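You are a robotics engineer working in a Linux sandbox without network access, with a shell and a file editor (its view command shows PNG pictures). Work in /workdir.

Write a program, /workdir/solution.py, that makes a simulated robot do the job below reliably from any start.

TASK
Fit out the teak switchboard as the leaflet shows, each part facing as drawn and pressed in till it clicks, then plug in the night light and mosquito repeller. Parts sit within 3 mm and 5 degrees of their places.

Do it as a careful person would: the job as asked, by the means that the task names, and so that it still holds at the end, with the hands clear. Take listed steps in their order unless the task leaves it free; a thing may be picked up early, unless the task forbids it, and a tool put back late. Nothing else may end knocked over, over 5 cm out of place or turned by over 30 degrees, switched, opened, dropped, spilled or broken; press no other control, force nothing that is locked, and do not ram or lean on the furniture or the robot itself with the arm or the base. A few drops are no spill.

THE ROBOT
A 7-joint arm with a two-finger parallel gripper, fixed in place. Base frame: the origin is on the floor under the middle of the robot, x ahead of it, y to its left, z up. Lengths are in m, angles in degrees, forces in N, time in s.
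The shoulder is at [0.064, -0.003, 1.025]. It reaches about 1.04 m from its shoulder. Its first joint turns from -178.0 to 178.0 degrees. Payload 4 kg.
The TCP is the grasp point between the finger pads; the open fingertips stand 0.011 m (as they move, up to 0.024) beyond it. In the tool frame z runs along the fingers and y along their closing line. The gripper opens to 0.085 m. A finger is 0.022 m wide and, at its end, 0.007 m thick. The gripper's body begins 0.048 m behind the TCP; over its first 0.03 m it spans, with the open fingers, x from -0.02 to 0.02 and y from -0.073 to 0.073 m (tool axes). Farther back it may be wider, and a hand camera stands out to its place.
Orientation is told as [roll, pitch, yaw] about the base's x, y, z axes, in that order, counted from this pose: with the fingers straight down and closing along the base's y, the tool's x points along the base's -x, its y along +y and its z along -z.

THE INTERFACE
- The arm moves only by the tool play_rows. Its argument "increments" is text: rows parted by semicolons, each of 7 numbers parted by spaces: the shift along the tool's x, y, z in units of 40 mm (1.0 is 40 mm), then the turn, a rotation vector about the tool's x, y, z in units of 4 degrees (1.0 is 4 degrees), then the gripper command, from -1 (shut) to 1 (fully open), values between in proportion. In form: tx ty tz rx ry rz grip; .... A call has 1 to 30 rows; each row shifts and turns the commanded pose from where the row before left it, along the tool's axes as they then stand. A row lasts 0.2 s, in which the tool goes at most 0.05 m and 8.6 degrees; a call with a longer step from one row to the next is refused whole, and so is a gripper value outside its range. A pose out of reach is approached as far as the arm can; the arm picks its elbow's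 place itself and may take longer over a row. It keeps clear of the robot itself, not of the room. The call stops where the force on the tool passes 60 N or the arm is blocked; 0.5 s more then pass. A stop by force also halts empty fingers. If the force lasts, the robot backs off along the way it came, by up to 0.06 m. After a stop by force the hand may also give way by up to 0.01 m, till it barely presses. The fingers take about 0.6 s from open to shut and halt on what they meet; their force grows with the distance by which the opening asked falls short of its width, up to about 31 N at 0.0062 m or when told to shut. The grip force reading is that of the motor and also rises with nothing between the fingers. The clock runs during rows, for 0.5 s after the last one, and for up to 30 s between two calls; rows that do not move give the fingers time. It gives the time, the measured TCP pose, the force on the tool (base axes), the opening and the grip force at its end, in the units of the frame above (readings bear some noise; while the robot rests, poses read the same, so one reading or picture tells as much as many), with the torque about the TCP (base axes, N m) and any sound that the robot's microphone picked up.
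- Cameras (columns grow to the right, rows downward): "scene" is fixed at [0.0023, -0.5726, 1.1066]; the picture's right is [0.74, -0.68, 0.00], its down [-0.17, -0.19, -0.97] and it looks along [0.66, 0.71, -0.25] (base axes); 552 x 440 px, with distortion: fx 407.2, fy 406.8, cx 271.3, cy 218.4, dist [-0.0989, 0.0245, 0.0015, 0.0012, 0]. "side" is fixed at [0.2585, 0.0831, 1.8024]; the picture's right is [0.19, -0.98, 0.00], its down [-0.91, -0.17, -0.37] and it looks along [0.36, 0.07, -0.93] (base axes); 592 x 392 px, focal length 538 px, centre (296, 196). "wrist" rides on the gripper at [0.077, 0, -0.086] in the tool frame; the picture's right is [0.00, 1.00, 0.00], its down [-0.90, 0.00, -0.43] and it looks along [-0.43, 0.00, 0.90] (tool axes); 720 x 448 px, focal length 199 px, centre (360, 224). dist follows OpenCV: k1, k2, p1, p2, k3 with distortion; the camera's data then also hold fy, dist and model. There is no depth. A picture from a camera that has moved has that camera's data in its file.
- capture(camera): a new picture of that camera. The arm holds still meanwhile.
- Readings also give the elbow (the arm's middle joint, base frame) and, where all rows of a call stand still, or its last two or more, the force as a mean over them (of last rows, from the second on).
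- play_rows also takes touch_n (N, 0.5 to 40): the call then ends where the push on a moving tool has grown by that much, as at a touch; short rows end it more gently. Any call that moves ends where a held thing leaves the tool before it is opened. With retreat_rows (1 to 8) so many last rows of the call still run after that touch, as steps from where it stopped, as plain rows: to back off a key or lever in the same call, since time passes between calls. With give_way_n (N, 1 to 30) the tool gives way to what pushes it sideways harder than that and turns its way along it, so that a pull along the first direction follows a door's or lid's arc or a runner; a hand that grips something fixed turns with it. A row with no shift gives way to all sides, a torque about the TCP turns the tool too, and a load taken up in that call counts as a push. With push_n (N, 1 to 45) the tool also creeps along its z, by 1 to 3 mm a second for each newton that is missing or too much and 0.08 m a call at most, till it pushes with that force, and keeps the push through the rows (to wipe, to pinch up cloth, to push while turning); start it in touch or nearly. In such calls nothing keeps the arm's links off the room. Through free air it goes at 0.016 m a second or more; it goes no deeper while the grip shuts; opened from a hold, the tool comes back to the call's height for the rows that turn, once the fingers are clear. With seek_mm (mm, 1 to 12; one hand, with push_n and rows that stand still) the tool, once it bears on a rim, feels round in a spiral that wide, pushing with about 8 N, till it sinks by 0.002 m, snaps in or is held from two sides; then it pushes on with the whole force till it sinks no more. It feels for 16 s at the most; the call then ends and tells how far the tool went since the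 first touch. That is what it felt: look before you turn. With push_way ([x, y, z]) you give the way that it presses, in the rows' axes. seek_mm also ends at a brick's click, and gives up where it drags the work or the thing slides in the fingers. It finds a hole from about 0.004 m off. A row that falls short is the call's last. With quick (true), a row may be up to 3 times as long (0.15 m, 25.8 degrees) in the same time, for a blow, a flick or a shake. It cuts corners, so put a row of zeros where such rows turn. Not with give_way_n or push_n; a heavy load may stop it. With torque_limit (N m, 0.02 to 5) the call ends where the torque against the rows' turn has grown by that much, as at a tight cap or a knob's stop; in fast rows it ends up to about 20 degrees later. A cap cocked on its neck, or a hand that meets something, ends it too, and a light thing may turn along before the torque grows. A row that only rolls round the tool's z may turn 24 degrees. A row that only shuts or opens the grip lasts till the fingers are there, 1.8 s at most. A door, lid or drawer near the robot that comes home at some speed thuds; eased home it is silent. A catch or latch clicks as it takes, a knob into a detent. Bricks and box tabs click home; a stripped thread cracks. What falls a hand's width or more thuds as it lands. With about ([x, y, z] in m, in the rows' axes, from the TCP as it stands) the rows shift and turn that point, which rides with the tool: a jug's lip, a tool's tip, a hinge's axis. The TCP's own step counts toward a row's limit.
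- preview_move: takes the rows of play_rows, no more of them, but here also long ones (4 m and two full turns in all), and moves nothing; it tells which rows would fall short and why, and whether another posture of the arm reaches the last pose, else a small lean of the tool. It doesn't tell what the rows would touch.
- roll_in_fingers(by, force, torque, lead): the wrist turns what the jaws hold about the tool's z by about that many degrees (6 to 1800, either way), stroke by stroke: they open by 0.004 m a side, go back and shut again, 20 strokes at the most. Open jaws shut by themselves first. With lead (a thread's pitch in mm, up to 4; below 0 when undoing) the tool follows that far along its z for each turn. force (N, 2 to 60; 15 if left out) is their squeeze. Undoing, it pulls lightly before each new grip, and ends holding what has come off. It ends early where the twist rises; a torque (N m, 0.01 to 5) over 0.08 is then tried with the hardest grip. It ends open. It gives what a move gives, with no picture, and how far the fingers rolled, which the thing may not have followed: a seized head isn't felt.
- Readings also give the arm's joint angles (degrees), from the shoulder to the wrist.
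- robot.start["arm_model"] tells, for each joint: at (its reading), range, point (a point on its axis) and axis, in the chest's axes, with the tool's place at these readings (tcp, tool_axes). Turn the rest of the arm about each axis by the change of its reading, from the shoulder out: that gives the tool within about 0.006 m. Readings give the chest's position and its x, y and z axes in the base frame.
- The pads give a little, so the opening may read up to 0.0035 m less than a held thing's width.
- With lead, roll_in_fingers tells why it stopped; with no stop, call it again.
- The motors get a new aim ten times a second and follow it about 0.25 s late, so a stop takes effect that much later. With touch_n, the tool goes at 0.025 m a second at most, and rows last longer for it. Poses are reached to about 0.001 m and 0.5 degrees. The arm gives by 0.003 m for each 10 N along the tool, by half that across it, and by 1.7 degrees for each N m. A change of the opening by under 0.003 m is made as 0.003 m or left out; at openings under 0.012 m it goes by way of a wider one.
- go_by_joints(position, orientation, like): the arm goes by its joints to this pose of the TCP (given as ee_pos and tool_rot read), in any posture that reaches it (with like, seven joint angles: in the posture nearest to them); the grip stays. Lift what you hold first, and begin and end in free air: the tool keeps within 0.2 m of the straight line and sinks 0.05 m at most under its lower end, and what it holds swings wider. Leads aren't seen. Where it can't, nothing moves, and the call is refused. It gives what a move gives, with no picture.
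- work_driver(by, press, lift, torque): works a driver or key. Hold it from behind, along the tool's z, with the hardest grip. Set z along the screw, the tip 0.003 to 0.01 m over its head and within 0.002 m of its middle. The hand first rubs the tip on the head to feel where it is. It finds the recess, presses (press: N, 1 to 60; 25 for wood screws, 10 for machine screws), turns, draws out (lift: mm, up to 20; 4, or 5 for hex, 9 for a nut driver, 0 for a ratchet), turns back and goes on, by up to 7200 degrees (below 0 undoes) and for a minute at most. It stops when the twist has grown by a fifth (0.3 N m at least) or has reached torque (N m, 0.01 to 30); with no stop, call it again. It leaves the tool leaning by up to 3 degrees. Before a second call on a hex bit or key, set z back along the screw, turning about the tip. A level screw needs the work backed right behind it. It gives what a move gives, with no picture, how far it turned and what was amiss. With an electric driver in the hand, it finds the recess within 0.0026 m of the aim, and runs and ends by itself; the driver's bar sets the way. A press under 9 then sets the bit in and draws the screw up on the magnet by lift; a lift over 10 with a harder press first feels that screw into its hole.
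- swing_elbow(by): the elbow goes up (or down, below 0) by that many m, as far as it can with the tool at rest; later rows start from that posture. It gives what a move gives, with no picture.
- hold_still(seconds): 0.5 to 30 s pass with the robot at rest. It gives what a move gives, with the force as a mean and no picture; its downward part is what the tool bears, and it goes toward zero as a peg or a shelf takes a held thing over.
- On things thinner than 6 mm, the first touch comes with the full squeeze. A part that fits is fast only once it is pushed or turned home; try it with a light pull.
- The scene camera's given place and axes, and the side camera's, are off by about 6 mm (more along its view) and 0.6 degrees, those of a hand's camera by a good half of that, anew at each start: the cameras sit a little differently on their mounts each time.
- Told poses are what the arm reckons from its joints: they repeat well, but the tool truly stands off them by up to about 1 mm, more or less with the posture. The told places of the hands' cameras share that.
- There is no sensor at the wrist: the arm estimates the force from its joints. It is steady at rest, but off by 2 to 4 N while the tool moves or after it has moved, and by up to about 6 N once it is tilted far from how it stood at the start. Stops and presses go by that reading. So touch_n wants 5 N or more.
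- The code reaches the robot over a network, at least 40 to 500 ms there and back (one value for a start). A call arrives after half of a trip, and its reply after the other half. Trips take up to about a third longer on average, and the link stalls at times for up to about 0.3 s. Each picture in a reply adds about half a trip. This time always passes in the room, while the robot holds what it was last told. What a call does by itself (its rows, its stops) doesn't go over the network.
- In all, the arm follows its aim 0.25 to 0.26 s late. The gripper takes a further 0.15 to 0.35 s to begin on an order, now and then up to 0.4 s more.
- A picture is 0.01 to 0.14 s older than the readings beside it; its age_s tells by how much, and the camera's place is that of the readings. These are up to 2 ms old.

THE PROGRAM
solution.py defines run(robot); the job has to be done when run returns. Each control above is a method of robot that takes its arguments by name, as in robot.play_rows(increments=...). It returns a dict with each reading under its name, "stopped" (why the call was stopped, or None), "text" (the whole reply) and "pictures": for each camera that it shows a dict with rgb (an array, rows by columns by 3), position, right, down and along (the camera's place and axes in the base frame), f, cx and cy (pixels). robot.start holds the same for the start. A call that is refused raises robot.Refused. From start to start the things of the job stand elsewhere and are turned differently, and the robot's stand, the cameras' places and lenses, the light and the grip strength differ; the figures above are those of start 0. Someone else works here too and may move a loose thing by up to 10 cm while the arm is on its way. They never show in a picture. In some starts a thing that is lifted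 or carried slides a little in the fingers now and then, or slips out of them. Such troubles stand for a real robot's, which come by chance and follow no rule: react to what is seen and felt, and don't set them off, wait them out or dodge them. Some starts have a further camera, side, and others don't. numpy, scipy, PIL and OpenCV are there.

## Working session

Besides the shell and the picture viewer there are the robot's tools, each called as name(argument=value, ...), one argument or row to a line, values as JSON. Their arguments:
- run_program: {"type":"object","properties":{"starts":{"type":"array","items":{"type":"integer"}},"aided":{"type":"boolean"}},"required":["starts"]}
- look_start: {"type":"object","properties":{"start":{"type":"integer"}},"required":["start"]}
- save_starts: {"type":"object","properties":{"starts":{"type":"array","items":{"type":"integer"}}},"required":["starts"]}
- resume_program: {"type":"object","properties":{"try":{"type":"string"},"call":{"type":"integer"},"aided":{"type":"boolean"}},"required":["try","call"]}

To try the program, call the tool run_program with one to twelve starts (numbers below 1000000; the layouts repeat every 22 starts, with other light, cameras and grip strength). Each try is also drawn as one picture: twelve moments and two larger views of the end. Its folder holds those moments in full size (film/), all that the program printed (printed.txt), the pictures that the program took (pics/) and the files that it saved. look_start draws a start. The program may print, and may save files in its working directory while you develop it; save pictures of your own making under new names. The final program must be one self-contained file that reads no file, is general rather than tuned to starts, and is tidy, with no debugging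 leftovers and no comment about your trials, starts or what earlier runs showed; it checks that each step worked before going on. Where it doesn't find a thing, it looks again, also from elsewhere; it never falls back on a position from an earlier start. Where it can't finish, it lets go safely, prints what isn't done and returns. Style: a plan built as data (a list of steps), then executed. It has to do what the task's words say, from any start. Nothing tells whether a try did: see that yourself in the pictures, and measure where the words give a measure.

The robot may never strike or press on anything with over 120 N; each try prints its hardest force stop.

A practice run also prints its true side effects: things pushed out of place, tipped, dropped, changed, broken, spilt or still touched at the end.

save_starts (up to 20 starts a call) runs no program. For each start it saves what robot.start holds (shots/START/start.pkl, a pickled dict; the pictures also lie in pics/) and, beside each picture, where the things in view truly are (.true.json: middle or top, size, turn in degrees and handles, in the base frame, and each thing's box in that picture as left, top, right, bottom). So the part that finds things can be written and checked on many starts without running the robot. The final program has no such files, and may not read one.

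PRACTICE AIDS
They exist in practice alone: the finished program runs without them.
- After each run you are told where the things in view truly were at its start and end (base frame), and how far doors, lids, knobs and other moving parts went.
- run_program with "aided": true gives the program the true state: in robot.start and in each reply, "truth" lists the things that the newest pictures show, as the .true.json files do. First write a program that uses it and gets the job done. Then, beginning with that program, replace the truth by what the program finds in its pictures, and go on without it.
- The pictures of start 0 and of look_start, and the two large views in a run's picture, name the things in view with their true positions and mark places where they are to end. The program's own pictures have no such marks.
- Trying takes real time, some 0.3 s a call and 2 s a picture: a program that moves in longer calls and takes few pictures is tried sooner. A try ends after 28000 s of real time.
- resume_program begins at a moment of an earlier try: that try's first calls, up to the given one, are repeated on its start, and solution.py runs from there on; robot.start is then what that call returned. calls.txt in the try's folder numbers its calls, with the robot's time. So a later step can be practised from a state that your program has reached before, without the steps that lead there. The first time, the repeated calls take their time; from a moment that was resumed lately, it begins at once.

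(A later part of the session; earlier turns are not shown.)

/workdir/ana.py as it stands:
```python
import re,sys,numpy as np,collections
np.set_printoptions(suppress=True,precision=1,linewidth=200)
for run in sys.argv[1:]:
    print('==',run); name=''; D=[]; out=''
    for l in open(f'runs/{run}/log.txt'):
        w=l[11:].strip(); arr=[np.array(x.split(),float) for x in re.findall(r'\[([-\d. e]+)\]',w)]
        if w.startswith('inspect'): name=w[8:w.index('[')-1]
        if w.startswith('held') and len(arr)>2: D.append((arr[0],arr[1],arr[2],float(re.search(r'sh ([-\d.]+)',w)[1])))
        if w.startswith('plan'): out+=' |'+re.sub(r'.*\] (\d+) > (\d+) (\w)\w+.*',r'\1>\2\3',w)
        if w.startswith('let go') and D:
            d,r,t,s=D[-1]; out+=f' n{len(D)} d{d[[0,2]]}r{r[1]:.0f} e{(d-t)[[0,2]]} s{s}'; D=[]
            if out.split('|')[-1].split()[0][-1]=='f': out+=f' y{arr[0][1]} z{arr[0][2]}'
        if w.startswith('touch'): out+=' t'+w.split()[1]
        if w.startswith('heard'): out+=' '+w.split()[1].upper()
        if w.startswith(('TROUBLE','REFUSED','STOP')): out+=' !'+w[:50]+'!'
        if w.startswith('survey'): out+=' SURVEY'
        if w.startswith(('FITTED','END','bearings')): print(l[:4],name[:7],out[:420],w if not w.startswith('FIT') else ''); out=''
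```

run_program(
  starts=[45,50,51,34,35,42],
  aided=true,
)

```text
start 45: the program crashed; ended at 1770 s after 725 calls; force stops 0; side effects: none; picture: runs/021_start45/film.png
truly, at the start (base frame, m): rocker module middle [0.513, 0.546, 0.758], turned -69.0 degrees; rocker module middle [0.61, 0.465, 0.758], turned 123.0 degrees; rocker module middle [0.655, -0.082, 0.758], turned 7.0 degrees; rocker module middle [0.516, -0.261, 0.754], turned -86.0 degrees; fuse module middle [0.598, 0.401, 0.758], turned 59.0 degrees; indicator module middle [0.768, 0.277, 0.758], turned 73.0 degrees; fan regulator module middle [0.636, 0.562, 0.77], turned -87.0 degrees; two-pin module middle [0.661, -0.024, 0.758], turned -8.0 degrees; three-pin module middle [0.596, -0.042, 0.765], turned -94.0 degrees; cover frame middle [0.537, 0.19, 0.761], turned -90.0 degrees; porcelain fuse carrier middle [0.704, 0.402, 0.758], turned 90.0 degrees; regulator cap middle [0.553, -0.143, 0.756], turned -156.0 degrees; night light middle [0.445, 0.034, 0.749], turned 156.0 degrees; mosquito repeller middle [0.658, -0.185, 0.767], turned -73.0 degrees
truly, at the end (base frame, m): rocker module middle [0.667, 0.112, 0.791], turned -90.0 degrees; rocker module middle [0.667, 0.266, 0.791], turned -90.0 degrees; rocker module middle [0.667, 0.24, 0.791], turned -90.0 degrees; rocker module middle [0.667, 0.164, 0.791], turned -90.0 degrees; fuse module middle [0.667, 0.318, 0.789], turned -90.0 degrees; indicator module middle [0.667, 0.292, 0.79], turned -90.0 degrees; fan regulator module middle [0.667, 0.202, 0.794], turned -90.0 degrees; two-pin module middle [0.667, 0.138, 0.789], turned 90.0 degrees; three-pin module middle [0.667, 0.074, 0.789],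 turned -90.0 degrees; cover frame middle [0.667, 0.19, 0.797], turned 90.0 degrees; porcelain fuse carrier middle [0.668, 0.318, 0.812], turned -90.0 degrees; regulator cap middle [0.667, 0.202, 0.816], turned 124.0 degrees; night light middle [0.445, 0.034, 0.749], turned 156.0 degrees; mosquito repeller middle [0.658, -0.185, 0.767], turned -71.0 degrees; teak switch case middle [0.667, 0.19, 0.769], turned -90.0 degrees; switchboard work board middle [0.647, 0.19, 0.749], turned -90.0 degrees
rocker: the rocker is not where it was
fuse carrier: the fuse carrier may not be home
Traceback (most recent call last):
  File "solution.py", line 1766, in run
    try: _run(Spy(robot))
         ~~~~^^^^^^^^^^^^
  File "solution.py", line 1685, in run
    fitter.carry_out(to_do[0])
    ~~~~~~~~~~~~~~~~^^^^^^^^^^
  File "solution.py", line 1643, in carry_out
    fitted = self.advance(step, parts[0])
  File "solution.py", line 1600, in advance
    part, views, sure = self.inspect(part)
                        ~~~~~~~~~~~~^^^^^^
  File "solution.py", line 1722, in g
    r=f(self,*a,**k); after(self,r,*a,**k); return r
  File "solution.py", line 1414, in inspect
    found, lead = identify(part, views, others)
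                  ~~~~~~~~^^^^^^^^^^^^^^^^^^^^^
  File "solution.py", line 1742, in identify
    r=_id(part,views,others); log('    lead',round(r[1]*1e5,1),'share',r[0] and round(outline_share(r[0],views,others),2)); return r
  File "solution.py", line 803, in identify
    sightings = [face(thing, hunch.views, others, hunch.windows) for thing in (part, hunch.pursue().thing)]
                                                                                     ~~~~~~~~~~~~^^
  File "solution.py", line 658, in pursue
    return face(max(fitted, key=lambda s: s.evidence).thing, self.views, self.others, self.windows)[0]
                ~~~^^^^^^^^^^^^^^^^^^^^^^^^^^^^^^^^^^
ValueError: max() iterable argument is empty

start 50: the program ran to its end; ended at 2395 s after 1050 calls; force stops 0; side effects: none; picture: runs/021_start50/film.png
truly, at the start (base frame, m): rocker module middle [0.527, 0.365, 0.767], turned -90.0 degrees; rocker module middle [0.636, 0.4, 0.758], turned 27.0 degrees; rocker module middle [0.558, -0.18, 0.758], turned 39.0 degrees; rocker module middle [0.634, -0.333, 0.758], turned -174.0 degrees; fuse module middle [0.595, 0.094, 0.758], turned -3.0 degrees; indicator module middle [0.593, 0.467, 0.758], turned -167.0 degrees; fan regulator module middle [0.595, 0.305, 0.77], turned -34.0 degrees; two-pin module middle [0.465, -0.074, 0.754], turned -171.0 degrees; three-pin module middle [0.436, -0.153, 0.757], turned 89.0 degrees; cover frame middle [0.537, 0.09, 0.761], turned -90.0 degrees; porcelain fuse carrier middle [0.682, 0.293, 0.758], turned 70.0 degrees; regulator cap middle [0.625, -0.237, 0.756], turned -5.0 degrees; night light middle [0.66, -0.177, 0.761], turned -88.0 degrees; mosquito repeller middle [0.699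, -0.303, 0.767], turned -117.0 degrees
truly, at the end (base frame, m): rocker module middle [0.667, 0.012, 0.791], turned -91.0 degrees; rocker module middle [0.667, 0.14, 0.791], turned -90.0 degrees; rocker module middle [0.667, 0.166, 0.791], turned -90.0 degrees; rocker module middle [0.667, 0.064, 0.791], turned -90.0 degrees; fuse module middle [0.667, 0.218, 0.789], turned -90.0 degrees; indicator module middle [0.667, 0.192, 0.79], turned -90.0 degrees; fan regulator module middle [0.667, 0.102, 0.794], turned -90.0 degrees; two-pin module middle [0.667, 0.038, 0.789], turned 89.0 degrees; three-pin module middle [0.667, -0.026, 0.789], turned -90.0 degrees; cover frame middle [0.667, 0.09, 0.797], turned 90.0 degrees; porcelain fuse carrier middle [0.668, 0.218, 0.812], turned -90.0 degrees; regulator cap middle [0.667, 0.102, 0.816], turned -71.0 degrees; night light middle [0.668, 0.038, 0.826], turned 89.0 degrees; mosquito repeller middle [0.667, -0.025, 0.818], turned -89.0 degrees; teak switch case middle [0.667, 0.09, 0.769], turned -90.0 degrees; switchboard work board middle [0.647, 0.09, 0.749], turned -90.0 degrees
rocker: the rocker does not go in
fuse carrier: the fuse carrier may not be home
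fuse carrier: the fuse carrier is not where it was
fuse carrier: the fuse carrier is nowhere to be seen

start 51: the program crashed; ended at 928 s after 399 calls; force stops 0; side effects: none; picture: runs/021_start51/film.png
truly, at the start (base frame, m): rocker module middle [0.559, 0.346, 0.758], turned -9.0 degrees; rocker module middle [0.667, 0.47, 0.767], turned 0.0 degrees; rocker module middle [0.614, -0.128, 0.758], turned 6.0 degrees; rocker module middle [0.68, -0.148, 0.758], turned 146.0 degrees; fuse module middle [0.686, 0.36, 0.758], turned -4.0 degrees; indicator module middle [0.649, 0.537, 0.758], turned 126.0 degrees; fan regulator module middle [0.577, 0.49, 0.77], turned -90.0 degrees; two-pin module middle [0.503, -0.022, 0.75], turned 170.0 degrees; three-pin module middle [0.694, -0.075, 0.765], turned 41.0 degrees; cover frame middle [0.587, 0.14, 0.761], turned -90.0 degrees; porcelain fuse carrier middle [0.705, 0.432, 0.758], turned -175.0 degrees; regulator cap middle [0.505, 0.093, 0.748], turned 76.0 degrees; night light middle [0.759, -0.105, 0.782], turned -90.0 degrees; mosquito repeller middle [0.832, -0.211, 0.767], turned -40.0 degrees
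truly, at the end (base frame, m): rocker module middle [0.751, 0.209, 0.791], turned -71.0 degrees; rocker module middle [0.668, 0.47, 0.767], turned 0.0 degrees; rocker module middle [0.654, 0.177, 0.766], turned -170.0 degrees; rocker module middle [0.759, 0.184, 0.791], turned -70.0 degrees; fuse module middle [0.688, 0.36, 0.758], turned -4.0 degrees; indicator module middle [0.649, 0.537, 0.758], turned 126.0 degrees; fan regulator module middle [0.578, 0.49, 0.77], turned -90.0 degrees; two-pin module middle [0.504, -0.023, 0.746], turned 173.0 degrees; three-pin module middle [0.696, -0.075, 0.765], turned 41.0 degrees; cover frame middle [0.587, 0.14, 0.761], turned -90.0 degrees; porcelain fuse carrier middle [0.706, 0.432, 0.758], turned -175.0 degrees; regulator cap middle [0.505, 0.093, 0.748], turned 76.0 degrees; night light middle [0.76, -0.105, 0.782], turned -90.0 degrees; mosquito repeller middle [0.833, -0.211, 0.767], turned -34.0 degrees; teak switch case middle [0.776, 0.137, 0.769], turned -71.0 degrees; switchboard work board middle [0.698, 0.14, 0.749], turned -90.0 degrees
rocker: the fingers met something on their way to the rocker
rocker: the rocker is not home
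Traceback (most recent call last):
  File "solution.py", line 1766, in run
    try: _run(Spy(robot))
         ~~~~^^^^^^^^^^^^
  File "solution.py", line 1685, in run
    fitter.carry_out(to_do[0])
    ~~~~~~~~~~~~~~~~^^^^^^^^^^
  File "solution.py", line 1643, in carry_out
    fitted = self.advance(step, parts[0])
  File "solution.py", line 1600, in advance
    part, views, sure = self.inspect(part)
                        ~~~~~~~~~~~~^^^^^^
  File "solution.py", line 1722, in g
    r=f(self,*a,**k); after(self,r,*a,**k); return r
  File "solution.py", line 1414, in inspect
    found, lead = identify(part, views, others)
                  ~~~~~~~~^^^^^^^^^^^^^^^^^^^^^
  File "solution.py", line 1742, in identify
    r=_id(part,views,others); log('    lead',round(r[1]*1e5,1),'share',r[0] and round(outline_share(r[0],views,others),2)); return r
  File "solution.py", line 803, in identify
    sightings = [face(thing, hunch.views, others, hunch.windows) for thing in (part, hunch.pursue().thing)]
                                                                                     ~~~~~~~~~~~~^^
  File "solution.py", line 658, in pursue
    return face(max(fitted, key=lambda s: s.evidence).thing, self.views, self.others, self.windows)[0]
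                ~~~^^^^^^^^^^^^^^^^^^^^^^^^^^^^^^^^^^
ValueError: max() iterable argument is empty

start 34: the program crashed; ended at 1694 s after 696 calls; force stops 0; side effects: none; picture: runs/021_start34/film.png
truly, at the start (base frame, m): rocker module middle [0.577, 0.365, 0.767], turned -90.0 degrees; rocker module middle [0.694, 0.389, 0.758], turned 128.0 degrees; rocker module middle [0.577, -0.185, 0.767], turned -90.0 degrees; rocker module middle [0.519, -0.016, 0.756], turned -169.0 degrees; fuse module middle [0.649, 0.326, 0.758], turned 8.0 degrees; indicator module middle [0.577, 0.305, 0.766], turned -90.0 degrees; fan regulator module middle [0.664, 0.461, 0.77], turned -178.0 degrees; two-pin module middle [0.598, -0.119, 0.758], turned 132.0 degrees; three-pin module middle [0.693, -0.146, 0.765], turned -106.0 degrees; cover frame middle [0.587, 0.09, 0.761], turned -90.0 degrees; porcelain fuse carrier middle [0.717, 0.314, 0.758], turned -151.0 degrees; regulator cap middle [0.606, -0.374, 0.748], turned -176.0 degrees; night light middle [0.513, -0.075, 0.755], turned 180.0 degrees; mosquito repeller middle [0.731, -0.33, 0.767], turned -154.0 degrees; teak switch case middle [0.717, 0.09, 0.769], turned -90.0 degrees; switchboard work board middle [0.697, 0.09, 0.749], turned -90.0 degrees
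truly, at the end (base frame, m): rocker module middle [0.717, 0.012, 0.791], turned -90.0 degrees; rocker module middle [0.717, 0.14, 0.791], turned -90.0 degrees; rocker module middle [0.717, 0.064, 0.791], turned -91.0 degrees; rocker module middle [0.717, 0.166, 0.791], turned -91.0 degrees; fuse module middle [0.718, 0.218, 0.789], turned -90.0 degrees; indicator module middle [0.718, 0.192, 0.79], turned 90.0 degrees; fan regulator module middle [0.717, 0.102, 0.794], turned -90.0 degrees; two-pin module middle [0.717, 0.038, 0.789], turned 90.0 degrees; three-pin module middle [0.718, -0.026, 0.789], turned -90.0 degrees; cover frame middle [0.717, 0.09, 0.797], turned 90.0 degrees; porcelain fuse carrier middle [0.718, 0.218, 0.812], turned -90.0 degrees; regulator cap middle [0.717, 0.102, 0.816], turned 78.0 degrees; night light middle [0.512, -0.076, 0.755], turned 180.0 degrees; mosquito repeller middle [0.731, -0.33, 0.767], turned -152.0 degrees; teak switch case middle [0.717, 0.09, 0.769], turned -90.0 degrees; switchboard work board middle [0.697, 0.09, 0.749], turned -90.0 degrees
rocker: the fuse module is not where it was
indicator: the fuse carrier is not where it was
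fuse carrier: the fuse carrier may not be home
Traceback (most recent call last):
  File "solution.py", line 1766, in run
    try: _run(Spy(robot))
         ~~~~^^^^^^^^^^^^
  File "solution.py", line 1685, in run
    fitter.carry_out(to_do[0])
    ~~~~~~~~~~~~~~~~^^^^^^^^^^
  File "solution.py", line 1643, in carry_out
    fitted = self.advance(step, parts[0])
  File "solution.py", line 1600, in advance
    part, views, sure = self.inspect(part)
                        ~~~~~~~~~~~~^^^^^^
  File "solution.py", line 1722, in g
    r=f(self,*a,**k); after(self,r,*a,**k); return r
  File "solution.py", line 1414, in inspect
    found, lead = identify(part, views, others)
                  ~~~~~~~~^^^^^^^^^^^^^^^^^^^^^
  File "solution.py", line 1742, in identify
    r=_id(part,views,others); log('    lead',round(r[1]*1e5,1),'share',r[0] and round(outline_share(r[0],views,others),2)); return r
  File "solution.py", line 803, in identify
    sightings = [face(thing, hunch.views, others, hunch.windows) for thing in (part, hunch.pursue().thing)]
                                                                                     ~~~~~~~~~~~~^^
  File "solution.py", line 658, in pursue
    return face(max(fitted, key=lambda s: s.evidence).thing, self.views, self.others, self.windows)[0]
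                ~~~^^^^^^^^^^^^^^^^^^^^^^^^^^^^^^^^^^
ValueError: max() iterable argument is empty

start 35: the program ran to its end; ended at 1641 s after 714 calls; force stops 0; side effects: none; picture: runs/021_start35/film.png
truly, at the start (base frame, m): rocker module middle [0.527, 0.315, 0.767], turned -90.0 degrees; rocker module middle [0.641, 0.399, 0.758], turned 84.0 degrees; rocker module middle [0.546, -0.204, 0.758], turned 43.0 degrees; rocker module middle [0.464, -0.279, 0.754], turned 180.0 degrees; fuse module middle [0.588, 0.262, 0.758], turned -160.0 degrees; indicator module middle [0.527, 0.255, 0.766], turned -90.0 degrees; fan regulator module middle [0.542, 0.37, 0.77], turned -161.0 degrees; two-pin module middle [0.462, -0.083, 0.753], turned 170.0 degrees; three-pin module middle [0.617, -0.195, 0.765], turned -90.0 degrees; cover frame middle [0.537, 0.04, 0.761], turned -90.0 degrees; porcelain fuse carrier middle [0.662, 0.339, 0.758], turned -51.0 degrees; regulator cap middle [0.623, -0.348, 0.756], turned -46.0 degrees; night light middle [0.466, -0.217, 0.756], turned 180.0 degrees; mosquito repeller middle [0.699, -0.373, 0.767], turned -46.0 degrees; teak switch case middle [0.667, 0.04, 0.769], turned -90.0 degrees; switchboard work board middle [0.647, 0.04, 0.749], turned -90.0 degrees
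truly, at the end (base frame, m): rocker module middle [0.667, -0.038, 0.791], turned -90.0 degrees; rocker module middle [0.667, 0.014, 0.791], turned -89.0 degrees; rocker module middle [0.667, 0.116, 0.791], turned -90.0 degrees; rocker module middle [0.667, 0.09, 0.791], turned -90.0 degrees; fuse module middle [0.667, 0.168, 0.789], turned -90.0 degrees; indicator module middle [0.667, 0.142, 0.79], turned -89.0 degrees; fan regulator module middle [0.667, 0.052, 0.795], turned -90.0 degrees; two-pin module middle [0.667, -0.012, 0.789], turned -90.0 degrees; three-pin module middle [0.667, -0.076, 0.789], turned -90.0 degrees; cover frame middle [0.667, 0.04, 0.797], turned 90.0 degrees; porcelain fuse carrier middle [0.668, 0.168, 0.812], turned -90.0 degrees; regulator cap middle [0.667, 0.052, 0.816], turned -107.0 degrees; night light middle [0.668, -0.012, 0.826], turned 90.0 degrees; mosquito repeller middle [0.667, -0.075, 0.818], turned -90.0 degrees; teak switch case middle [0.667, 0.04, 0.769], turned -90.0 degrees; switchboard work board middle [0.647, 0.04, 0.749], turned -90.0 degrees
rocker: the fuse carrier is not where it was
fuse carrier: the fuse carrier may not be home

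start 42: the program ran to its end; ended at 1946 s after 838 calls; force stops 0; side effects: none; picture: runs/021_start42/film.png
truly, at the start (base frame, m): rocker module middle [0.775, 0.214, 0.758], turned 88.0 degrees; rocker module middle [0.56, 0.404, 0.758], turned 134.0 degrees; rocker module middle [0.456, -0.086, 0.752], turned 180.0 degrees; rocker module middle [0.504, -0.178, 0.758], turned -87.0 degrees; fuse module middle [0.628, 0.356, 0.758], turned -75.0 degrees; indicator module middle [0.593, 0.178, 0.758], turned -172.0 degrees; fan regulator module middle [0.549, 0.488, 0.77], turned -123.0 degrees; two-pin module middle [0.55, -0.054, 0.758], turned -175.0 degrees; three-pin module middle [0.645, -0.074, 0.765], turned -63.0 degrees; cover frame middle [0.537, 0.14, 0.761], turned -90.0 degrees; porcelain fuse carrier middle [0.749, 0.451, 0.758], turned -67.0 degrees; regulator cap middle [0.492, -0.239, 0.756], turned -111.0 degrees; night light middle [0.709, -0.105, 0.782], turned -90.0 degrees; mosquito repeller middle [0.786, 0.048, 0.767], turned 71.0 degrees
truly, at the end (base frame, m): rocker module middle [0.668, 0.062, 0.791], turned -91.0 degrees; rocker module middle [0.668, 0.114, 0.791], turned -90.0 degrees; rocker module middle [0.668, 0.19, 0.791], turned -90.0 degrees; rocker module middle [0.668, 0.216, 0.791], turned -91.0 degrees; fuse module middle [0.668, 0.268, 0.789], turned -90.0 degrees; indicator module middle [0.668, 0.242, 0.79], turned -90.0 degrees; fan regulator module middle [0.668, 0.152, 0.794], turned -90.0 degrees; two-pin module middle [0.668, 0.088, 0.789], turned -90.0 degrees; three-pin module middle [0.668, 0.024, 0.789], turned -90.0 degrees; cover frame middle [0.668, 0.14, 0.797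], turned 90.0 degrees; porcelain fuse carrier middle [0.668, 0.268, 0.812], turned -90.0 degrees; regulator cap middle [0.668, 0.152, 0.816], turned -171.0 degrees; night light middle [0.668, 0.088, 0.826], turned 90.0 degrees; mosquito repeller middle [0.668, 0.024, 0.818], turned -90.0 degrees; teak switch case middle [0.668, 0.14, 0.769], turned -90.0 degrees; switchboard work board middle [0.647, 0.14, 0.749], turned -90.0 degrees
two-pin socket: the three-pin socket is not where it was
cover frame: the cover frame is not home
cover frame: the cover frame is not home
fuse carrier: the fuse carrier may not be home
fuse carrier: the fuse carrier is not where it was
fuse carrier: the fuse carrier is nowhere to be seen
```

```bash
cd /workdir && python3 ana.py 021_start45 021_start50 021_start51 021_start34 021_start35 021_start42
```

```text
== 021_start45
  41   t-0.1 bearings [-2.9 -0.6 -1.3 -0.4  0.6  0.2] [666.9 190.8 790.6]  bench [ 0.2 -0.   0.1  0.   0.  -0. ] 14
 126 rocker  !TROUBLE the rocker is not where it was! SURVEY |39>50s n1 d[1.1 0.9]r-1 e[-0.1 -0.7] s0.87 |1>0f SNAP n2 d[-0.9  4.8]r-2 e[-1.2  0.4] s0.87 y0.3 z-0.3 
 196 rocker  |9>6s n1 d[-0.1 -0. ]r1 e[-1.7  0.3] s0.9 |59>30f n3 d[-3.   1.5]r-4 e[-1.6  0.5] s0.95 y-0.1 z7.0 SNAP t0.3 
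 231 rocker  |44>40f n2 d[0.  0.1]r-0 e[-1.5  0.1] s0.92 y-0.1 z7.7 SNAP !STOP play_rows stopped in row 1: the held thing le! t-0.2 
 295 rocker  |10>6s n1 d[-0.5 -0.3]r1 e[-1.5  0. ] s0.94 |59>30f n2 d[0.1 0.2]r-0 e[-1.6  0.9] s1.03 y-0.0 z7.3 SNAP t0.3 
 353 fuse mo  |4>6s n1 d[-0.3 -0.2]r-0 e[-1.1 -0.6] s0.85 |55>30f n3 d[0.2 0.2]r-0 e[-1.2 -0.4] s1.04 y-0.2 z5.9 SNAP t0.4 
 426 indicat  |15>16s n1 d[-1.2  1.6]r-1 e[0.1 1.9] s0.99 |47>40f n2 d[0.7 0.5]r-0 e[-1.2  0.3] s0.95 y0.3 z8.8 SNAP t2.7 
 471 fan reg  |30>30f n3 d[-0.1  0. ]r0 e[-1.2  0.6] s0.96 y0.1 z5.5 SNAP t0.0 
 531 two-pin  |4>6s n1 d[0.4 0.3]r0 e[0.5 0.6] s1.01 |54>30f n2 d[0.2 0.2]r0 e[ 0.8 -0.2] s0.88 y0.3 z12.2 SNAP t0.4 
 556 three-p  |0>0f SNAP n2 d[0.2 0.1]r-1 e[-1.4  0.4] s1.04 y-0.1 z0.1 
 611 cover f  |1>0f SNAP n4 d[ 0.3 -0.6]r-1 e[-0.9  0.4] s0.81 y0.2 z-3.1 t0.9 t-0.5 t-0.1 
 644 regulat  |0>0f n2 d[-0.2 -0.6]r0 e[-0.3  1.1] s0.86 y0.6 z17.0 SNAP t0.6 
 725 fuse ca  |28>27s n1 d[-0.1  0.1]r-1 e[ 1.  -0.1] s0.96 |62>40f n2 d[-0.3 -0.1]r0 e[-0.7  0. ] s1.06 y0.2 z22.8 SNAP t0.0 !TROUBLE the fuse carrier may not be home! END real 1530 cpu 312 pics 155
== 021_start50
  41   t-0.0 bearings [ 0.2  0.9  2.1  0.2  0.1 -0. ] [667.1  90.5 791. ]  bench [-0.  -0.   0.1  0.   0.  -0. ] 14
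  75 rocker  |49>40f n2 d[0. 0.]r0 e[-1.4  0.7] s0.96 y0.1 z8.6 SNAP t1.0 
 136 rocker  |10>6s n1 d[0.6 0.5]r-0 e[0.5 1. ] s0.97 |59>30f n2 d[0.2 0.2]r-0 e[-0.2  0.1] s1.01 y0.1 z7.2 SNAP t-0.2 
 494 rocker  |11>14s n1 d[-0.3  0.5]r5 e[-0.8  0.3] s0.92 |50>40f !REFUSED go_by_joints it found no way there; nothin! !REFUSED go_by_joints it found no way there; nothin! !TROUBLE the rocker does not go in! n33 d[0.1 0.1]r-1 e[-0.1  0.5] s1.01 y-120.7 z-23.5 |1>0f SNAP n2 d[-0.4 -0.2]r-0 e[-0.4 -0.2] s0.97 y0.0 z0.4 
 525 rocker  |1>0f SNAP n2 d[-0.1 -0. ]r-0 e[-1.1 -0.4] s0.98 y-0.1 z0.1 
 562 fuse mo  |45>40f n2 d[-0.1 -0. ]r-0 e[ 1.1 -0.4] s1.04 y-0.4 z8.7 SNAP t0.3 
 620 indicat  |4>4s n1 d[-0.3 -0.1]r-0 e[-0.1 -0.1] s1.04 |45>40f !REFUSED go_by_joints it found no way there; nothin! n3 d[-0.5 -0.3]r0 e[-1.   0.9] s0.9 y0.0 z8.2 SNAP t0.4 
 649 fan reg  |1>0f SNAP n2 d[-0.1 -0. ]r1 e[-0.4  0.2] s0.99 y0.3 z0.2 
 707 two-pin  |14>24s n1 d[-2.9  2.8]r-2 e[-2.5  2.8] s0.85 |54>30f n2 d[-0.1  0. ]r-0 e[ 0.6 -0.7] s1.07 y-0.2 z8.4 SNAP t0.3 
 756 three-p  |18>60s n1 d[0.1 0.1]r0 e[ 0.1 -0.5] s1.06 |0>0f SNAP n2 d[-0.2 -0.2]r-0 e[ 0.  -0.4] s1.06 y0.2 z-0.0 
 804 cover f  |1>0f SNAP n4 d[ 0.3 -0.1]r-0 e[-0.2  0.7] s0.81 y-0.0 z-1.5 t0.9 t0.9 t1.0 
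 834 regulat  |1>0f SNAP n2 d[-0.1  0.6]r0 e[-1.2  1.5] s0.94 y0.2 z9.9 
 959 fuse ca  |2>3s n1 d[-0.2  0. ]r-1 e[ 0.8 -0.6] s1.0 |62>40f n2 d[-0.1 -0. ]r0 e[-0.3  0.1] s1.01 y0.3 z22.3 SNAP t-0.0 !TROUBLE the fuse carrier may not be home! !TROUBLE the fuse carrier is not where it was! SURVEY !TROUBLE the fuse carrier is nowhere to be seen! SURVEY 
1015 night l  |17>18s n1 d[-0.2 -0.2]r-0 e[ 0.1 -0.5] s0.93 |53>30f SNAP n2 d[0.2 0.2]r0 e[-0.4  0.3] s0.88 y1.0 z15.3 
1048 mosquit  |39>50f SNAP n2 d[-0.3 -0.2]r0 e[-0.8  0.6] s0.98 y0.2 z16.4 
1050 mosquit  END real 2029 cpu 339 pics 214
== 021_start51
  40   t0.2 bearings [-1.1 -1.2  0.4 -0.2  0.1 -0.2] [716.6 140.5 789.8]  bench [ 0.  -0.1  0.2  0.   0.   0. ] 14
  90 rocker  |62>30f n4 d[0.9 0.7]r-1 e[0.4 0.3] s0.99 y0.1 z6.8 SNAP t0.2 
 161 rocker  |11>6s !TROUBLE the fingers met something on their way to ! |10>14s n1 d[0.2 0.3]r4 e[-0.2  1.3] s0.94 |59>30f n2 d[0.9 0.7]r-1 e[-0.5  2.1] s0.99 y-0.1 z6.7 SNAP t0.8 
 399 rocker  |49>40f !REFUSED go_by_joints it found no way there; nothin! !REFUSED go_by_joints it found no way there; nothin! n28 d[-11.    2.4]r-5 e[ 6.1 23.7] s0.54 y-31.8 z-5.7 t-43.0 t-45.4 !TROUBLE the rocker is not home! END real 954 cpu 141 pics 76
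== 021_start34
  40   t-0.3 bearings [-0.3 -0.5 -7.3 -0.4 -0.  -0.1] [717.   89.2 790.1]  bench [-0.1 -0.2  0.1  0.   0.  -0. ] 14
  77 rocker  |61>40f !REFUSED go_by_joints it found no way there; nothin! n2 d[0.1 0.1]r-0 e[ 0.8 -0.9] s0.94 y0.4 z7.9 SNAP t1.0 
 141 rocker  |31>61s n1 d[ 2.8 -0.8]r8 e[ 2.1 -1.1] s0.78 |1>0f SNAP n4 d[-1.4  1.3]r-1 e[-0.6  2.6] s0.94 y0.2 z-1.2 
 170 rocker  |1>0f SNAP n2 d[-0.3 -0.1]r-1 e[0.6 0.9] s0.98 y0.1 z0.4 
 232 rocker  !TROUBLE the fuse module is not where it was! SURVEY |0>0f SNAP n3 d[-0.2 -0.1]r-0 e[0.8 0.4] s1.03 y-0.2 z0.3 
 289 fuse mo  |4>6s n1 d[-0.1  0. ]r-0 e[-1.1  1. ] s1.02 |53>30f n2 d[0.2 0.2]r0 e[0.5 0.1] s1.07 y-0.3 z5.2 SNAP t0.5 
 349 indicat  !TROUBLE the fuse carrier is not where it was! SURVEY |1>0f SNAP n2 d[-1.5  5.6]r1 e[-0.9  1.9] s0.94 y-0.0 z-1.8 
 386 fan reg  |20>20f n2 d[0.2 0.2]r-0 e[0.5 0. ] s0.89 y-0.3 z5.8 SNAP t0.4 
 442 two-pin  |24>60s n1 d[0.1 0. ]r-1 e[-0.1 -0.3] s1.09 |1>0f SNAP n2 d[-0.3 -0.1]r-1 e[0.2 0.2] s1.08 y0.1 z-0.2 
 476 three-p  |1>0f n2 d[-0.2 -0.2]r-1 e[0.9 1.1] s1.05 y-0.0 z5.3 SNAP t0.3 
 521 cover f  |1>0f n4 d[-0.5 -1.1]r-1 e[0.7 0.9] s0.78 y0.1 z1.1 SNAP t0.5 t-0.3 t0.0 
 607 regulat  |2>0s n1 d[0.1 0.1]r-0 e[ 1.2 -0.2] s0.72 |26>60s n1 d[-4.1  2.2]r-0 e[-3.4  3.9] s0.91 |0>0f n2 d[-0.2 -0.8]r0 e[-0.2  1.3] s0.89 y0.2 z16.8 SNAP t0.7 
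 696 fuse ca  |12>13s n1 d[-0.2 -0.1]r-0 e[0.3 1. ] s1.08 |62>40f n4 d[0.6 0.5]r1 e[ 0.7 -0.8] s0.92 y0.7 z20.2 SNAP t0.0 !TROUBLE the fuse carrier may not be home! END real 1483 cpu 297 pics 165
== 021_start35
  41   t0.1 bearings [ 1.5  0.9 -1.1 -0.6  0.1 -0.1] [667.3  40.1 790.7]  bench [ 0.2  0.   0.2  0.   0.  -0. ] 14
  83 rocker  |41>50f n4 d[-0.2 -0.1]r0 e[ 0.6 -0.2] s1.02 y-0.1 z8.0 SNAP t2.6 
 115 rocker  |28>40f n2 d[-0.2 -0.1]r-0 e[ 0.2 -0.1] s0.97 y0.3 z7.2 SNAP t0.9 
 160 rocker  |50>40f n3 d[-0.1  0. ]r-1 e[-0.7 -0.4] s0.9 y-0.0 z8.2 SNAP t0.9 
 217 rocker  !TROUBLE the fuse carrier is not where it was! SURVEY |0>0f SNAP n2 d[-0.3 -0.2]r0 e[0.4 0.2] s0.93 y0.2 z0.3 
 292 fuse mo  |4>6s n1 d[-0.1  0.1]r0 e[0.9 0.8] s1.07 |44>40f n6 d[0.1 0.1]r0 e[-0.5 -0.6] s1.05 y-1.4 z8.0 SNAP t0.5 
 321 indicat  |1>0f SNAP n2 d[-0.3  5.2]r2 e[-0.2  1.1] s0.96 y0.2 z-2.8 
 354 fan reg  |1>0f SNAP n4 d[0.3 4.9]r0 e[ 0.  -0.7] s0.8 y-0.1 z0.2 
 421 two-pin  |8>34s n1 d[-0.4 -0.1]r1 e[-0.2  0.7] s1.01 |54>30f n4 d[-2.3  3.2]r-7 e[-1.3  0.5] s0.9 y0.2 z12.0 SNAP t0.6 
 455 three-p  |1>0f SNAP n4 d[0.1 0. ]r-1 e[-0.1 -0.3] s0.98 y-0.1 z-0.1 
 511 cover f  |1>0f n6 d[-0.8 -1.3]r-0 e[-0.1  0.7] s0.76 y-0.4 z0.2 SNAP t1.1 t1.2 t0.6 
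 535 regulat  |1>0f SNAP n2 d[-0.2  0.4]r0 e[-0.1  1.3] s0.95 y0.2 z9.5 
 604 fuse ca  |18>17s n1 d[-0.3 -0.1]r-0 e[-0.3  0.2] s0.97 |62>40f n2 d[0.5 0.4]r0 e[ 0.2 -0.2] s1.02 y0.4 z22.0 SNAP t0.2 !TROUBLE the fuse carrier may not be home! 
 658 night l  |3>28s n1 d[-0.3 -0.3]r-0 e[ 0.2 -0.5] s0.91 |53>30f SNAP n2 d[0.1 0.3]r0 e[-0.9  0.8] s0.93 y0.4 z15.2 
 712 mosquit  |9>10s n1 d[-0.  0.]r-0 e[ 0.4 -0.2] s1.0 |60>30f SNAP n2 d[0.3 0.3]r0 e[-0.6 -0.5] s0.95 y-0.1 z12.5 
 714 mosquit  END real 1569 cpu 302 pics 171
== 021_start42
  40   t-0.0 bearings [ 3.7  0.1  1.  -0.1 -0.1  0.2] [667.1 140.6 790.4]  bench [ 0.   0.1  0.2  0.   0.  -0. ] 14
  76 rocker  |50>40f n2 d[0.2 0.2]r-0 e[-1.   1.1] s1.01 y-0.2 z7.4 SNAP t0.3 
 112 rocker  |46>30f !REFUSED go_by_joints it found no way there; nothin! n2 d[-1.1  4.7]r-4 e[-0.8  0.7] s0.91 y0.0 z5.5 SNAP t0.4 
 165 rocker  |39>50s n1 d[0.8 0.6]r0 e[-0.5  1.3] s0.88 |1>0f SNAP n2 d[-0.1 -0. ]r-1 e[-0.9  0.3] s1.01 y-0.1 z0.2 
 225 rocker  |29>60s n1 d[1.  1.7]r-2 e[-0.7  0.8] s0.87 |1>0f SNAP n2 d[-0.1 -0. ]r-1 e[-0.7  0.8] s0.99 y0.1 z0.3 
 287 fuse mo  |24>60s n1 d[-0.2 -0.1]r0 e[-0.3  0.6] s1.07 |1>0f SNAP n2 d[-0.4 -0.2]r-0 e[-0.8  0.4] s0.97 y0.1 z-0.2 
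 345 indicat  |6>4s n1 d[0.2 0.3]r-0 e[-0.5  0.8] s1.03 |45>40f n3 d[0.2 0.1]r1 e[0.1 0. ] s0.85 y-0.1 z8.8 SNAP t0.4 
 373 fan reg  |0>0f SNAP n2 d[0.1 0. ]r0 e[ 0.8 -0.1] s1.01 y0.0 z0.3 
 454 two-pin  !TROUBLE the three-pin socket is not where it was! SURVEY |25>60s n1 d[-0.1 -0.1]r0 e[1. 0.] s1.09 |1>0f SNAP n2 d[0.3 0.2]r-0 e[-0.6  0.6] s1.04 y-0.4 z-0.3 
 488 three-p  |20>20f n2 d[ 0. -0.]r-0 e[-0.4  0.2] s0.95 y0.1 z4.6 SNAP t0.4 
 604 cover f  |1>0f n6 d[ 0.2 -3.5]r0 e[2.5 0.6] s0.66 y0.3 z10.9 t9.4 t9.2 !TROUBLE the cover frame is not home! t10.8 t10.7 !TROUBLE the cover frame is not home! |3>0f SNAP n4 d[-0.  -1.2]r0 e[-0.5  0.8] s0.82 y0.0 z-1.6 t0.3 t0.4 t0.8 
 629 regulat  |1>0f SNAP n2 d[-0.1  0.5]r0 e[-0.6  1.5] s0.92 y-0.0 z9.7 
 748 fuse ca  |32>32s n1 d[0.2 0.4]r0 e[-0.5 -0.2] s0.9 |61>40f !REFUSED go_by_joints it found no way there; nothin! n2 d[0.3 0.4]r1 e[-0.3  1.3] s1.05 y-0.2 z22.1 SNAP t0.0 !TROUBLE the fuse carrier may not be home! !TROUBLE the fuse carrier is not where it was! SURVEY !TROUBLE the fuse carrier is nowhere to be seen! SURVEY 
 783 night l  |0>0f SNAP n3 d[-0.3 -0.1]r0 e[-1.   1.1] s0.98 y0.3 z15.5 
 836 mosquit  |20>20s n1 d[-0.2 -0.3]r-1 e[0.5 0. ] s0.97 |60>30f SNAP n2 d[0.1 0. ]r-0 e[-0.2  1.2] s0.98 y0.1 z16.0 
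 838 mosquit  END real 1757 cpu 347 pics 202
```

```bash
cd /workdir && awk '$1>=160 && $1<=260' runs/021_start51/log.txt | cut -c1-220 | head -70; grep -n "go_by_joints" runs/021_start51/calls.txt | cut -c1-260 | head -20
```

```text
 160   404 touch 0.8
 161   404     board True [-0.2  0.   0. ]
 161   404       off [ 0.2 -0.1  0.2] 0.5
 161   404 FITTED rocker ERR [-0.6  0.6 -1. ] tilt 0.0/0 yaw -89.9/-90.0 real 535 cpu 123 pics 41
 169   418     lead 22.5 share 0.87
 169   418 inspect rocker [ 268. -103.  -33.] moved [0.7 1.3] ERR [-0.3  0.7 -0.7] tilt 88.9/90 yaw -13.6/6.0 True
 169   418 plan 10.7 w 45 c 0.8 y [ 0. -1.  0.] 49 > 40 final [ 0.  0. 10.] ptilt 0
 171   430   swing [-28.  30.  -0. 124.  58. -31. -30.] [-29.  30.  -2. 125.  56. -30. -28.]
 177   440 picked 45.2 refit [ 0.  -0.1 -0.  -0.1  0.1 -0.4] short [-0.1  0.   0. ]
 179   443 REFUSED go_by_joints it found no way there; nothing moved
 182   448 REFUSED go_by_joints it found no way there; nothing moved
 185   450     held d [ 0.3 -0.1  0.3] [-0.6  0.2 -0. ] true d [ 0.9 -0.1 -1.3] sh 0.92 ERR [ 0.   0.8 -1.5] tilt 45.1/46 yaw -61.6/-62.0
 185   450     board True [-0.3 -0.9  0.2]
 194   489     held d [0.3 0.2 0.2] [-0.4 -0.1 -0. ] true d [ 0.5  0.4 -0.5] sh 1.0 ERR [ 0.   0.6 -0.6] tilt 33.9/35 yaw -48.3/-49.0
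 194   489     board True [0.  0.1 0.1]
 204   505     held d [0.3 0.1 0.2] [-0.4 -0.1  0. ] true d [ 0.6  0.  -1.2] sh 0.99 ERR [-0.2  0.7 -1.3] tilt 34.1/35 yaw -47.7/-48.0
 204   505     board True [-0.1  0.1  0.2]
 214   522     held d [0.3 0.1 0.2] [-0.3 -0.2  0.1] true d [ 0.8 -0.2 -0.5] sh 1.0 ERR [-0.6  0.4 -0.6] tilt 34.8/36 yaw -48.4/-49.0
 214   522     board True [-0.   0.2  0.1]
 223   542       off [ 0.  0. 11.] 0.0
 227   546     held d [0.3 0.2 0.2] [ 0.1 -0.2  0.1] true d [ 0.7 -0.7 -1. ] sh 0.91 ERR [-0.8  0.3 -1.3] tilt 35.5/36 yaw -52.2/-52.0
 227   546     board True [0.1 0.4 0.2]
 237   561     held d [0.2 0.1 0.2] [-0.5 -0.1 -0. ] true d [ 0.8 -0.3 -0.6] sh 0.94 ERR [-0.6  0.5 -0.7] tilt 36.0/37 yaw -55.1/-56.0
 237   561     board True [0.1 0.5 0.2]
 245   573     held d [0.2 0.2 0.2] [ 0.1 -0.1  0.1] true d [ 0.3 -0.  -0.7] sh 0.95 ERR [-0.1  0.5 -0.8] tilt 36.0/36 yaw -59.8/-60.0
 245   573     board True [0.1 0.5 0.1]
 252   582     held d [0.2 0.1 0.2] [ 0.3 -0.3  0.2] true d [ 0.3  0.1 -0.6] sh 0.96 ERR [ 0.1  0.5 -0.6] tilt 36.5/37 yaw -62.4/-62.0
 252   582     board True [0.1 0.4 0.1]
 258   592       off [ 0.  0. 11.] 0.0
171:171 429.8 s go_by_joints
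376:376 883.4 s go_by_joints
```

```bash
cd /workdir && grep -h -A1 "REFUSED" runs/021_*/log.txt | cut -c1-250; awk '$1>=200 && $1<=260' runs/021_start50/log.txt | cut -c1-220 | head -40; cat rp.py
```

```text
  57   174 REFUSED go_by_joints it found no way there; nothing moved
  60   180     held d [ 0.2 -0.2  0.2] [-0.6 -0.2 -0. ] true d [-0.2 -0.8  0.9] sh 0.91 ERR [-0.5 -0.8  0.3] tilt 0.5/1 yaw -89.4/-91.0
--
  94   242 REFUSED go_by_joints it found no way there; nothing moved
  97   247     held d [-1.1 -0.1  4.5] [ 0.2 -5.   0.2] true d [-0.8 -0.1  4.5] sh 0.88 ERR [0.  0.3 0.1] tilt 4.9/3 yaw -90.2/-90.0
--
 674  1583 REFUSED go_by_joints it found no way there; nothing moved
 677  1589     held d [ 0.3 -0.1  0.4] [ 0.3  1.1 -0.2] true d [ 0.6 -0.2 -0.1] sh 1.05 ERR [-0.1  0.5 -0.2] tilt 1.1/3 yaw -89.7/-90.0
--
 180   471 REFUSED go_by_joints it found no way there; nothing moved
 183   476 REFUSED go_by_joints it found no way there; nothing moved
 186   479     held d [ 0.2 -0.2  0.2] [-0.3  0.  -0.2] true d [1.4 0.2 0. ] sh 1.0 ERR [-0.3  1.3  0.1] tilt 37.2/37 yaw -67.7/-69.0
--
 601  1339 REFUSED go_by_joints it found no way there; nothing moved
 604  1346     held d [-0.5  0.  -0.3] [-0.3  0.4 -0.3] true d [ 0.6 -0.4 -0.3] sh 0.98 ERR [-0.4  0.9  0.7] tilt 0.2/0 yaw -89.8/-90.0
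--
 179   443 REFUSED go_by_joints it found no way there; nothing moved
 182   448 REFUSED go_by_joints it found no way there; nothing moved
 185   450     held d [ 0.3 -0.1  0.3] [-0.6  0.2 -0. ] true d [ 0.9 -0.1 -1.3] sh 0.92 ERR [ 0.   0.8 -1.5] tilt 45.1/46 yaw -61.6/-62.0
 203   534     held d [ 0.1 -0.2  0.1] [-0.3 -0.  -0.2] true d [ 0.7  0.6 -0.2] sh 1.02 ERR [0.2 1.  0.2] tilt 23.4/24 yaw -58.2/-59.0
 203   534     board True [0.2 0.  0. ]
 212   560     held d [ 0.1 -0.1  0.1] [-0.6  0.1 -0.4] true d [ 0.5 -0.  -0.4] sh 1.02 ERR [-0.2  0.6 -0.2] tilt 23.0/23 yaw -52.8/-54.0
 212   560     board True [0.1 0.  0. ]
 221   587       off [ 0.  0. 11.] 0.0
 226   593     held d [ 0.1 -0.1  0.1] [-0.7  0.2 -0.5] true d [ 1.   0.1 -0.5] sh 0.98 ERR [-0.6  0.9 -0.1] tilt 25.2/25 yaw -48.1/-49.0
 226   593     board True [-0.   0.3 -0. ]
 236   611     held d [ 0.1 -0.1  0.1] [-0.1  0.1 -0.4] true d [ 0.7  0.5 -0.5] sh 1.03 ERR [-0.2  1.  -0.1] tilt 26.6/27 yaw -46.2/-47.0
 236   611     board True [ 0.   0.4 -0. ]
 246   631     held d [ 0.1 -0.1  0. ] [-0.2 -0.  -0.3] true d [0.9 0.3 0.2] sh 1.0 ERR [-0.3  0.6  0.6] tilt 27.7/28 yaw -47.4/-48.0
 246   631     board True [ 0.1  0.3 -0. ]
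 256   649     held d [ 0.1 -0.1  0. ] [-0.4  0.1 -0.6] true d [ 0.4  0.5 -0.1] sh 1.02 ERR [0.  0.6 0.2] tilt 28.2/28 yaw -48.4/-49.0
 256   649     board True [ 0.1  0.3 -0. ]
"replay helper: state + view at a capture call"
from lib import *
from PIL import Image
_tables={}
def load(run,n):
    run=glob.glob(f'runs/{run}*')[0] if not os.path.isdir(f'runs/{run}') else f'runs/{run}'
    d,error,mat,place,kin,grip,opening=pickle.load(open(f'{run}/st/{n:04d}.pkl','rb'))
    L=Fitter.__new__(Fitter); L.__dict__.update(d); cam=copy(CAM0); cam.error,cam.place,cam.doubt=error,place,1.2
    key=tuple(mat)
    if key not in _tables: _tables[key]=colour_table(mat)
    cam.table=_tables[key]; L.camera=cam
    mk=lambda t:t and Thing(t[0],MODELS[t[0]],t[1])
    L.loose=[mk(t) for t in d['loose']]; L.held=mk(d['held'])
    if d['board']:
        sol=list(CASE.solids)
        for st in PLAN[:len(PLAN)-len(d['wanted'])]: sol+=[s.moved(np.array([SLOT_X[st.slot-1] if st.slot else 0,0,st.fitting.level])*MM) for s in MODELS[st.part].solids]
        L.board=Thing('board',Model(sol),d['board'][1])
    L.arm=Arm.__new__(Arm); L.arm.kinematics=Kinematics.__new__(Kinematics); L.arm.kinematics.__dict__.update(kin); L.arm.opening=opening
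    f=sorted(glob.glob(f'{run}/pics/*_wrist.png'),key=lambda f:int(os.path.basename(f).split('_')[0]))[1+caps(run[5:]).index(n)]; p=json.load(open(f[:-3]+'json')); p['rgb']=np.array(Image.open(f).convert('RGB'))
    v=View(cam,p,d.get('tool',told_pose(p)@inverse(place)),opening); L.arm.tool=v.tool
    return L,v
def caps(run):
    run=glob.glob(f'runs/{run}*')[0]; return sorted(int(f[:-4]) for f in os.listdir(run+'/st'))
```

```bash
cd /workdir && export OMP_NUM_THREADS=1 OPENBLAS_NUM_THREADS=1; cat lib.py; sed -n 170,184p runs/021_start51/calls.txt | cut -c1-200; ls runs/021_start51 runs/021_start51/st | head -40; grep -h swing runs/021_*/log.txt | cut -c1-140
```

```text
import glob,pickle,time,sys,json
import dv
for f in sorted(glob.glob('/workdir/src/[0-9]*.py')): exec(compile(open(f).read(),f,'exec'))
np.set_printoptions(suppress=True,linewidth=170)
NAME={'rocker module':'rocker','fuse module':'fuse module','indicator module':'indicator','fan regulator module':'fan regulator','two-pin module':'two-pin socket','three-pin module':'three-pin socket','cover frame':'cover frame','porcelain fuse carrier':'fuse carrier','regulator cap':'regulator cap','night light':'night light','mosquito repeller':'mosquito repeller'}
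MOUNT=pose([0.077,0,-0.086],np.c_[[0,1,0],[-0.9021,0,-0.4314],[-0.4314,0,0.9021]])
_s=pickle.load(open('/workdir/shots/0/start.pkl','rb')); CAM0=Camera(_s['pictures']['wrist'],read_pose(_s))
def views_of(run):
    S=dv.load(run); V={}
    for n,(p,r) in S.items():
        if 'dist' in p: continue
        V[n]=View(CAM0,p,told_pose(p)@inverse(CAM0.place),r.get('opening',0.085))
    return V,dv.truths(S)
import os
def setup(run):
    V,T=views_of(run); fr=[t for t in T if t['name']=='cover frame'][0]
    B=pose(fr['centre'],turn(Z,fr['yaw']))@pose([0,0.13,0.03]); case=Thing('case',CASE,B)
    cv=[v for n,v in V.items() if n.startswith('case') or n.startswith('sv')]
    cam=copy(CAM0); cam.balance(cv,[case,Thing('bench',BENCH,B)])
    for v in cv: v.correct(cam)
    f=f'runs/{run}/cal.pkl'
    if not os.path.exists(f):
        case,H,_=calibrate(case,cv,0.791); pickle.dump((case.pose,H),open(f,'wb'))
    B,H=pickle.load(open(f,'rb')); case=case.at(B); cam.error=H; cam.doubt=1.2
    known=[case,*fixtures(B),Thing('cover frame',MODELS['cover frame'],B@pose([0,-0.13,-0.036]))]
    for v in V.values(): v.correct(cam)
    return V,T,known,H
def overlay(v,things,others=(),centre=None,half=60,sc=3):
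    if centre is None: M=np.array([[sc,0,0],[0,sc,0.]]); size=tuple(int(x) for x in v.size*sc)
    else: u=v.project(centre); M=np.array([[sc,0,sc*(half-u[0])],[0,sc,sc*(half-u[1])]]); size=(int(2*half*sc),)*2
    im=cv2.warpAffine(v.rgb,M,size,flags=cv2.INTER_CUBIC).clip(0,255).astype('u1')
    for t in things:
        for q in outline(t,v,[o for o in [*things,*others] if o is not t])[1]@M[:,:2].T+M[:,2]: cv2.circle(im,(int(round(q[0])),int(round(q[1]))),1 if sc>2.5 else 0,(0,255,255),-1)
    return im
def tw(T): return (to_twist(T)*[1e3,1e3,1e3,57.3,57.3,57.3]).round(2)
ALL=['rocker']*4+[n for n in MODELS if n not in('rocker','cover frame')]
def told_pose(picture):
    u, _, vt = np.linalg.svd(np.c_[picture["right"], picture["down"], picture["along"]])
    return pose(picture["position"], u @ vt)
170 422.0 s play_rows
171 429.8 s go_by_joints
172 431.6 s play_rows
173 431.8 s capture
174 433.2 s play_rows
175 436.5 s play_rows
176 438.4 s play_rows
177 440.3 s play_rows
178 442.6 s play_rows
179 447.0 s play_rows
180 447.9 s play_rows
181 449.0 s play_rows
182 449.8 s play_rows
183 450.0 s capture
184 457.3 s play_rows
runs/021_start51:
calls.txt
film
film.png
log.txt
pics
printed.txt
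solution.py
st

runs/021_start51/st:
0003.pkl
0005.pkl
0007.pkl
0009.pkl
0012.pkl
0014.pkl
0022.pkl
0024.pkl
0026.pkl
0028.pkl
0030.pkl
0032.pkl
0034.pkl
0036.pkl
0038.pkl
0040.pkl
0043.pkl
0048.pkl
0050.pkl
0054.pkl
0063.pkl
0067.pkl
0070.pkl
0074.pkl
0090.pkl
0094.pkl
0098.pkl
0100.pkl
0102.pkl
  49   160   swing [ 36.  28.   0. 137. -85. -59.  -6.] [ 37.  28.   1. 137. -85. -59.  -5.]
  69   211   swing [  14.   58.    0.   22.   -0.  100. -104.] [  14.   58.    1.   22.   -1.  100. -104.]
 596  1374   swing [ 29.  24.  -0. 123. -68. -22.  45.] [ 29.  24.   0. 123. -67. -22.  44.]
 600  1385   swing [ 11.  47.   0.  62. -10.  83. -39.] [ 11.  47.   0.  62. -10.  82. -39.]
  86   230   swing [   8.   53.    0.   78. -156.  -90.   12.] [   7.   53.   -2.   78. -155.  -90.   11.]
 106   277   swing [  17.   50.    0.   46.   -0.   83. -107.] [  18.   50.    1.   47.   -1.   83. -107.]
 666  1570   swing [ 61.  37.   0. 122. -73. -53.  23.] [ 62.  36.   2. 122. -73. -52.  23.]
 686  1622   swing [  24.   58.    0.   22.   -0.  100. -113.] [  24.   57.    3.   22.   -3.  100. -113.]
 172   458   swing [-49.  34.  -0. 123.  71. -37. -29.] [-50.  34.  -1. 123.  70. -37. -29.]
 465  1002   swing [-35.  59.   0.  42. -13. 107. -26.] [-35.  59.  -1.  42. -12. 106. -26.]
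 546  1197   swing [  0.  49.   0.  64. 138. -73. -75.] [  1.  49.   2.  64. 136. -74. -74.]
 555  1230   swing [20. 52.  0. 45.  0. 83. 70.] [19. 53. -1. 44.  0. 83. 70.]
 593  1325   swing [ 44.  29.  -0. 121. -39. -17.  28.] [ 44.  29.   0. 121. -38. -17.  26.]
 171   430   swing [-28.  30.  -0. 124.  58. -31. -30.] [-29.  30.  -2. 125.  56. -30. -28.]
 378   883   swing [  10.   58.   -0.   39.   -0.   83. -100.] [  10.   58.   -0.   40.    0.   83. -100.]
```

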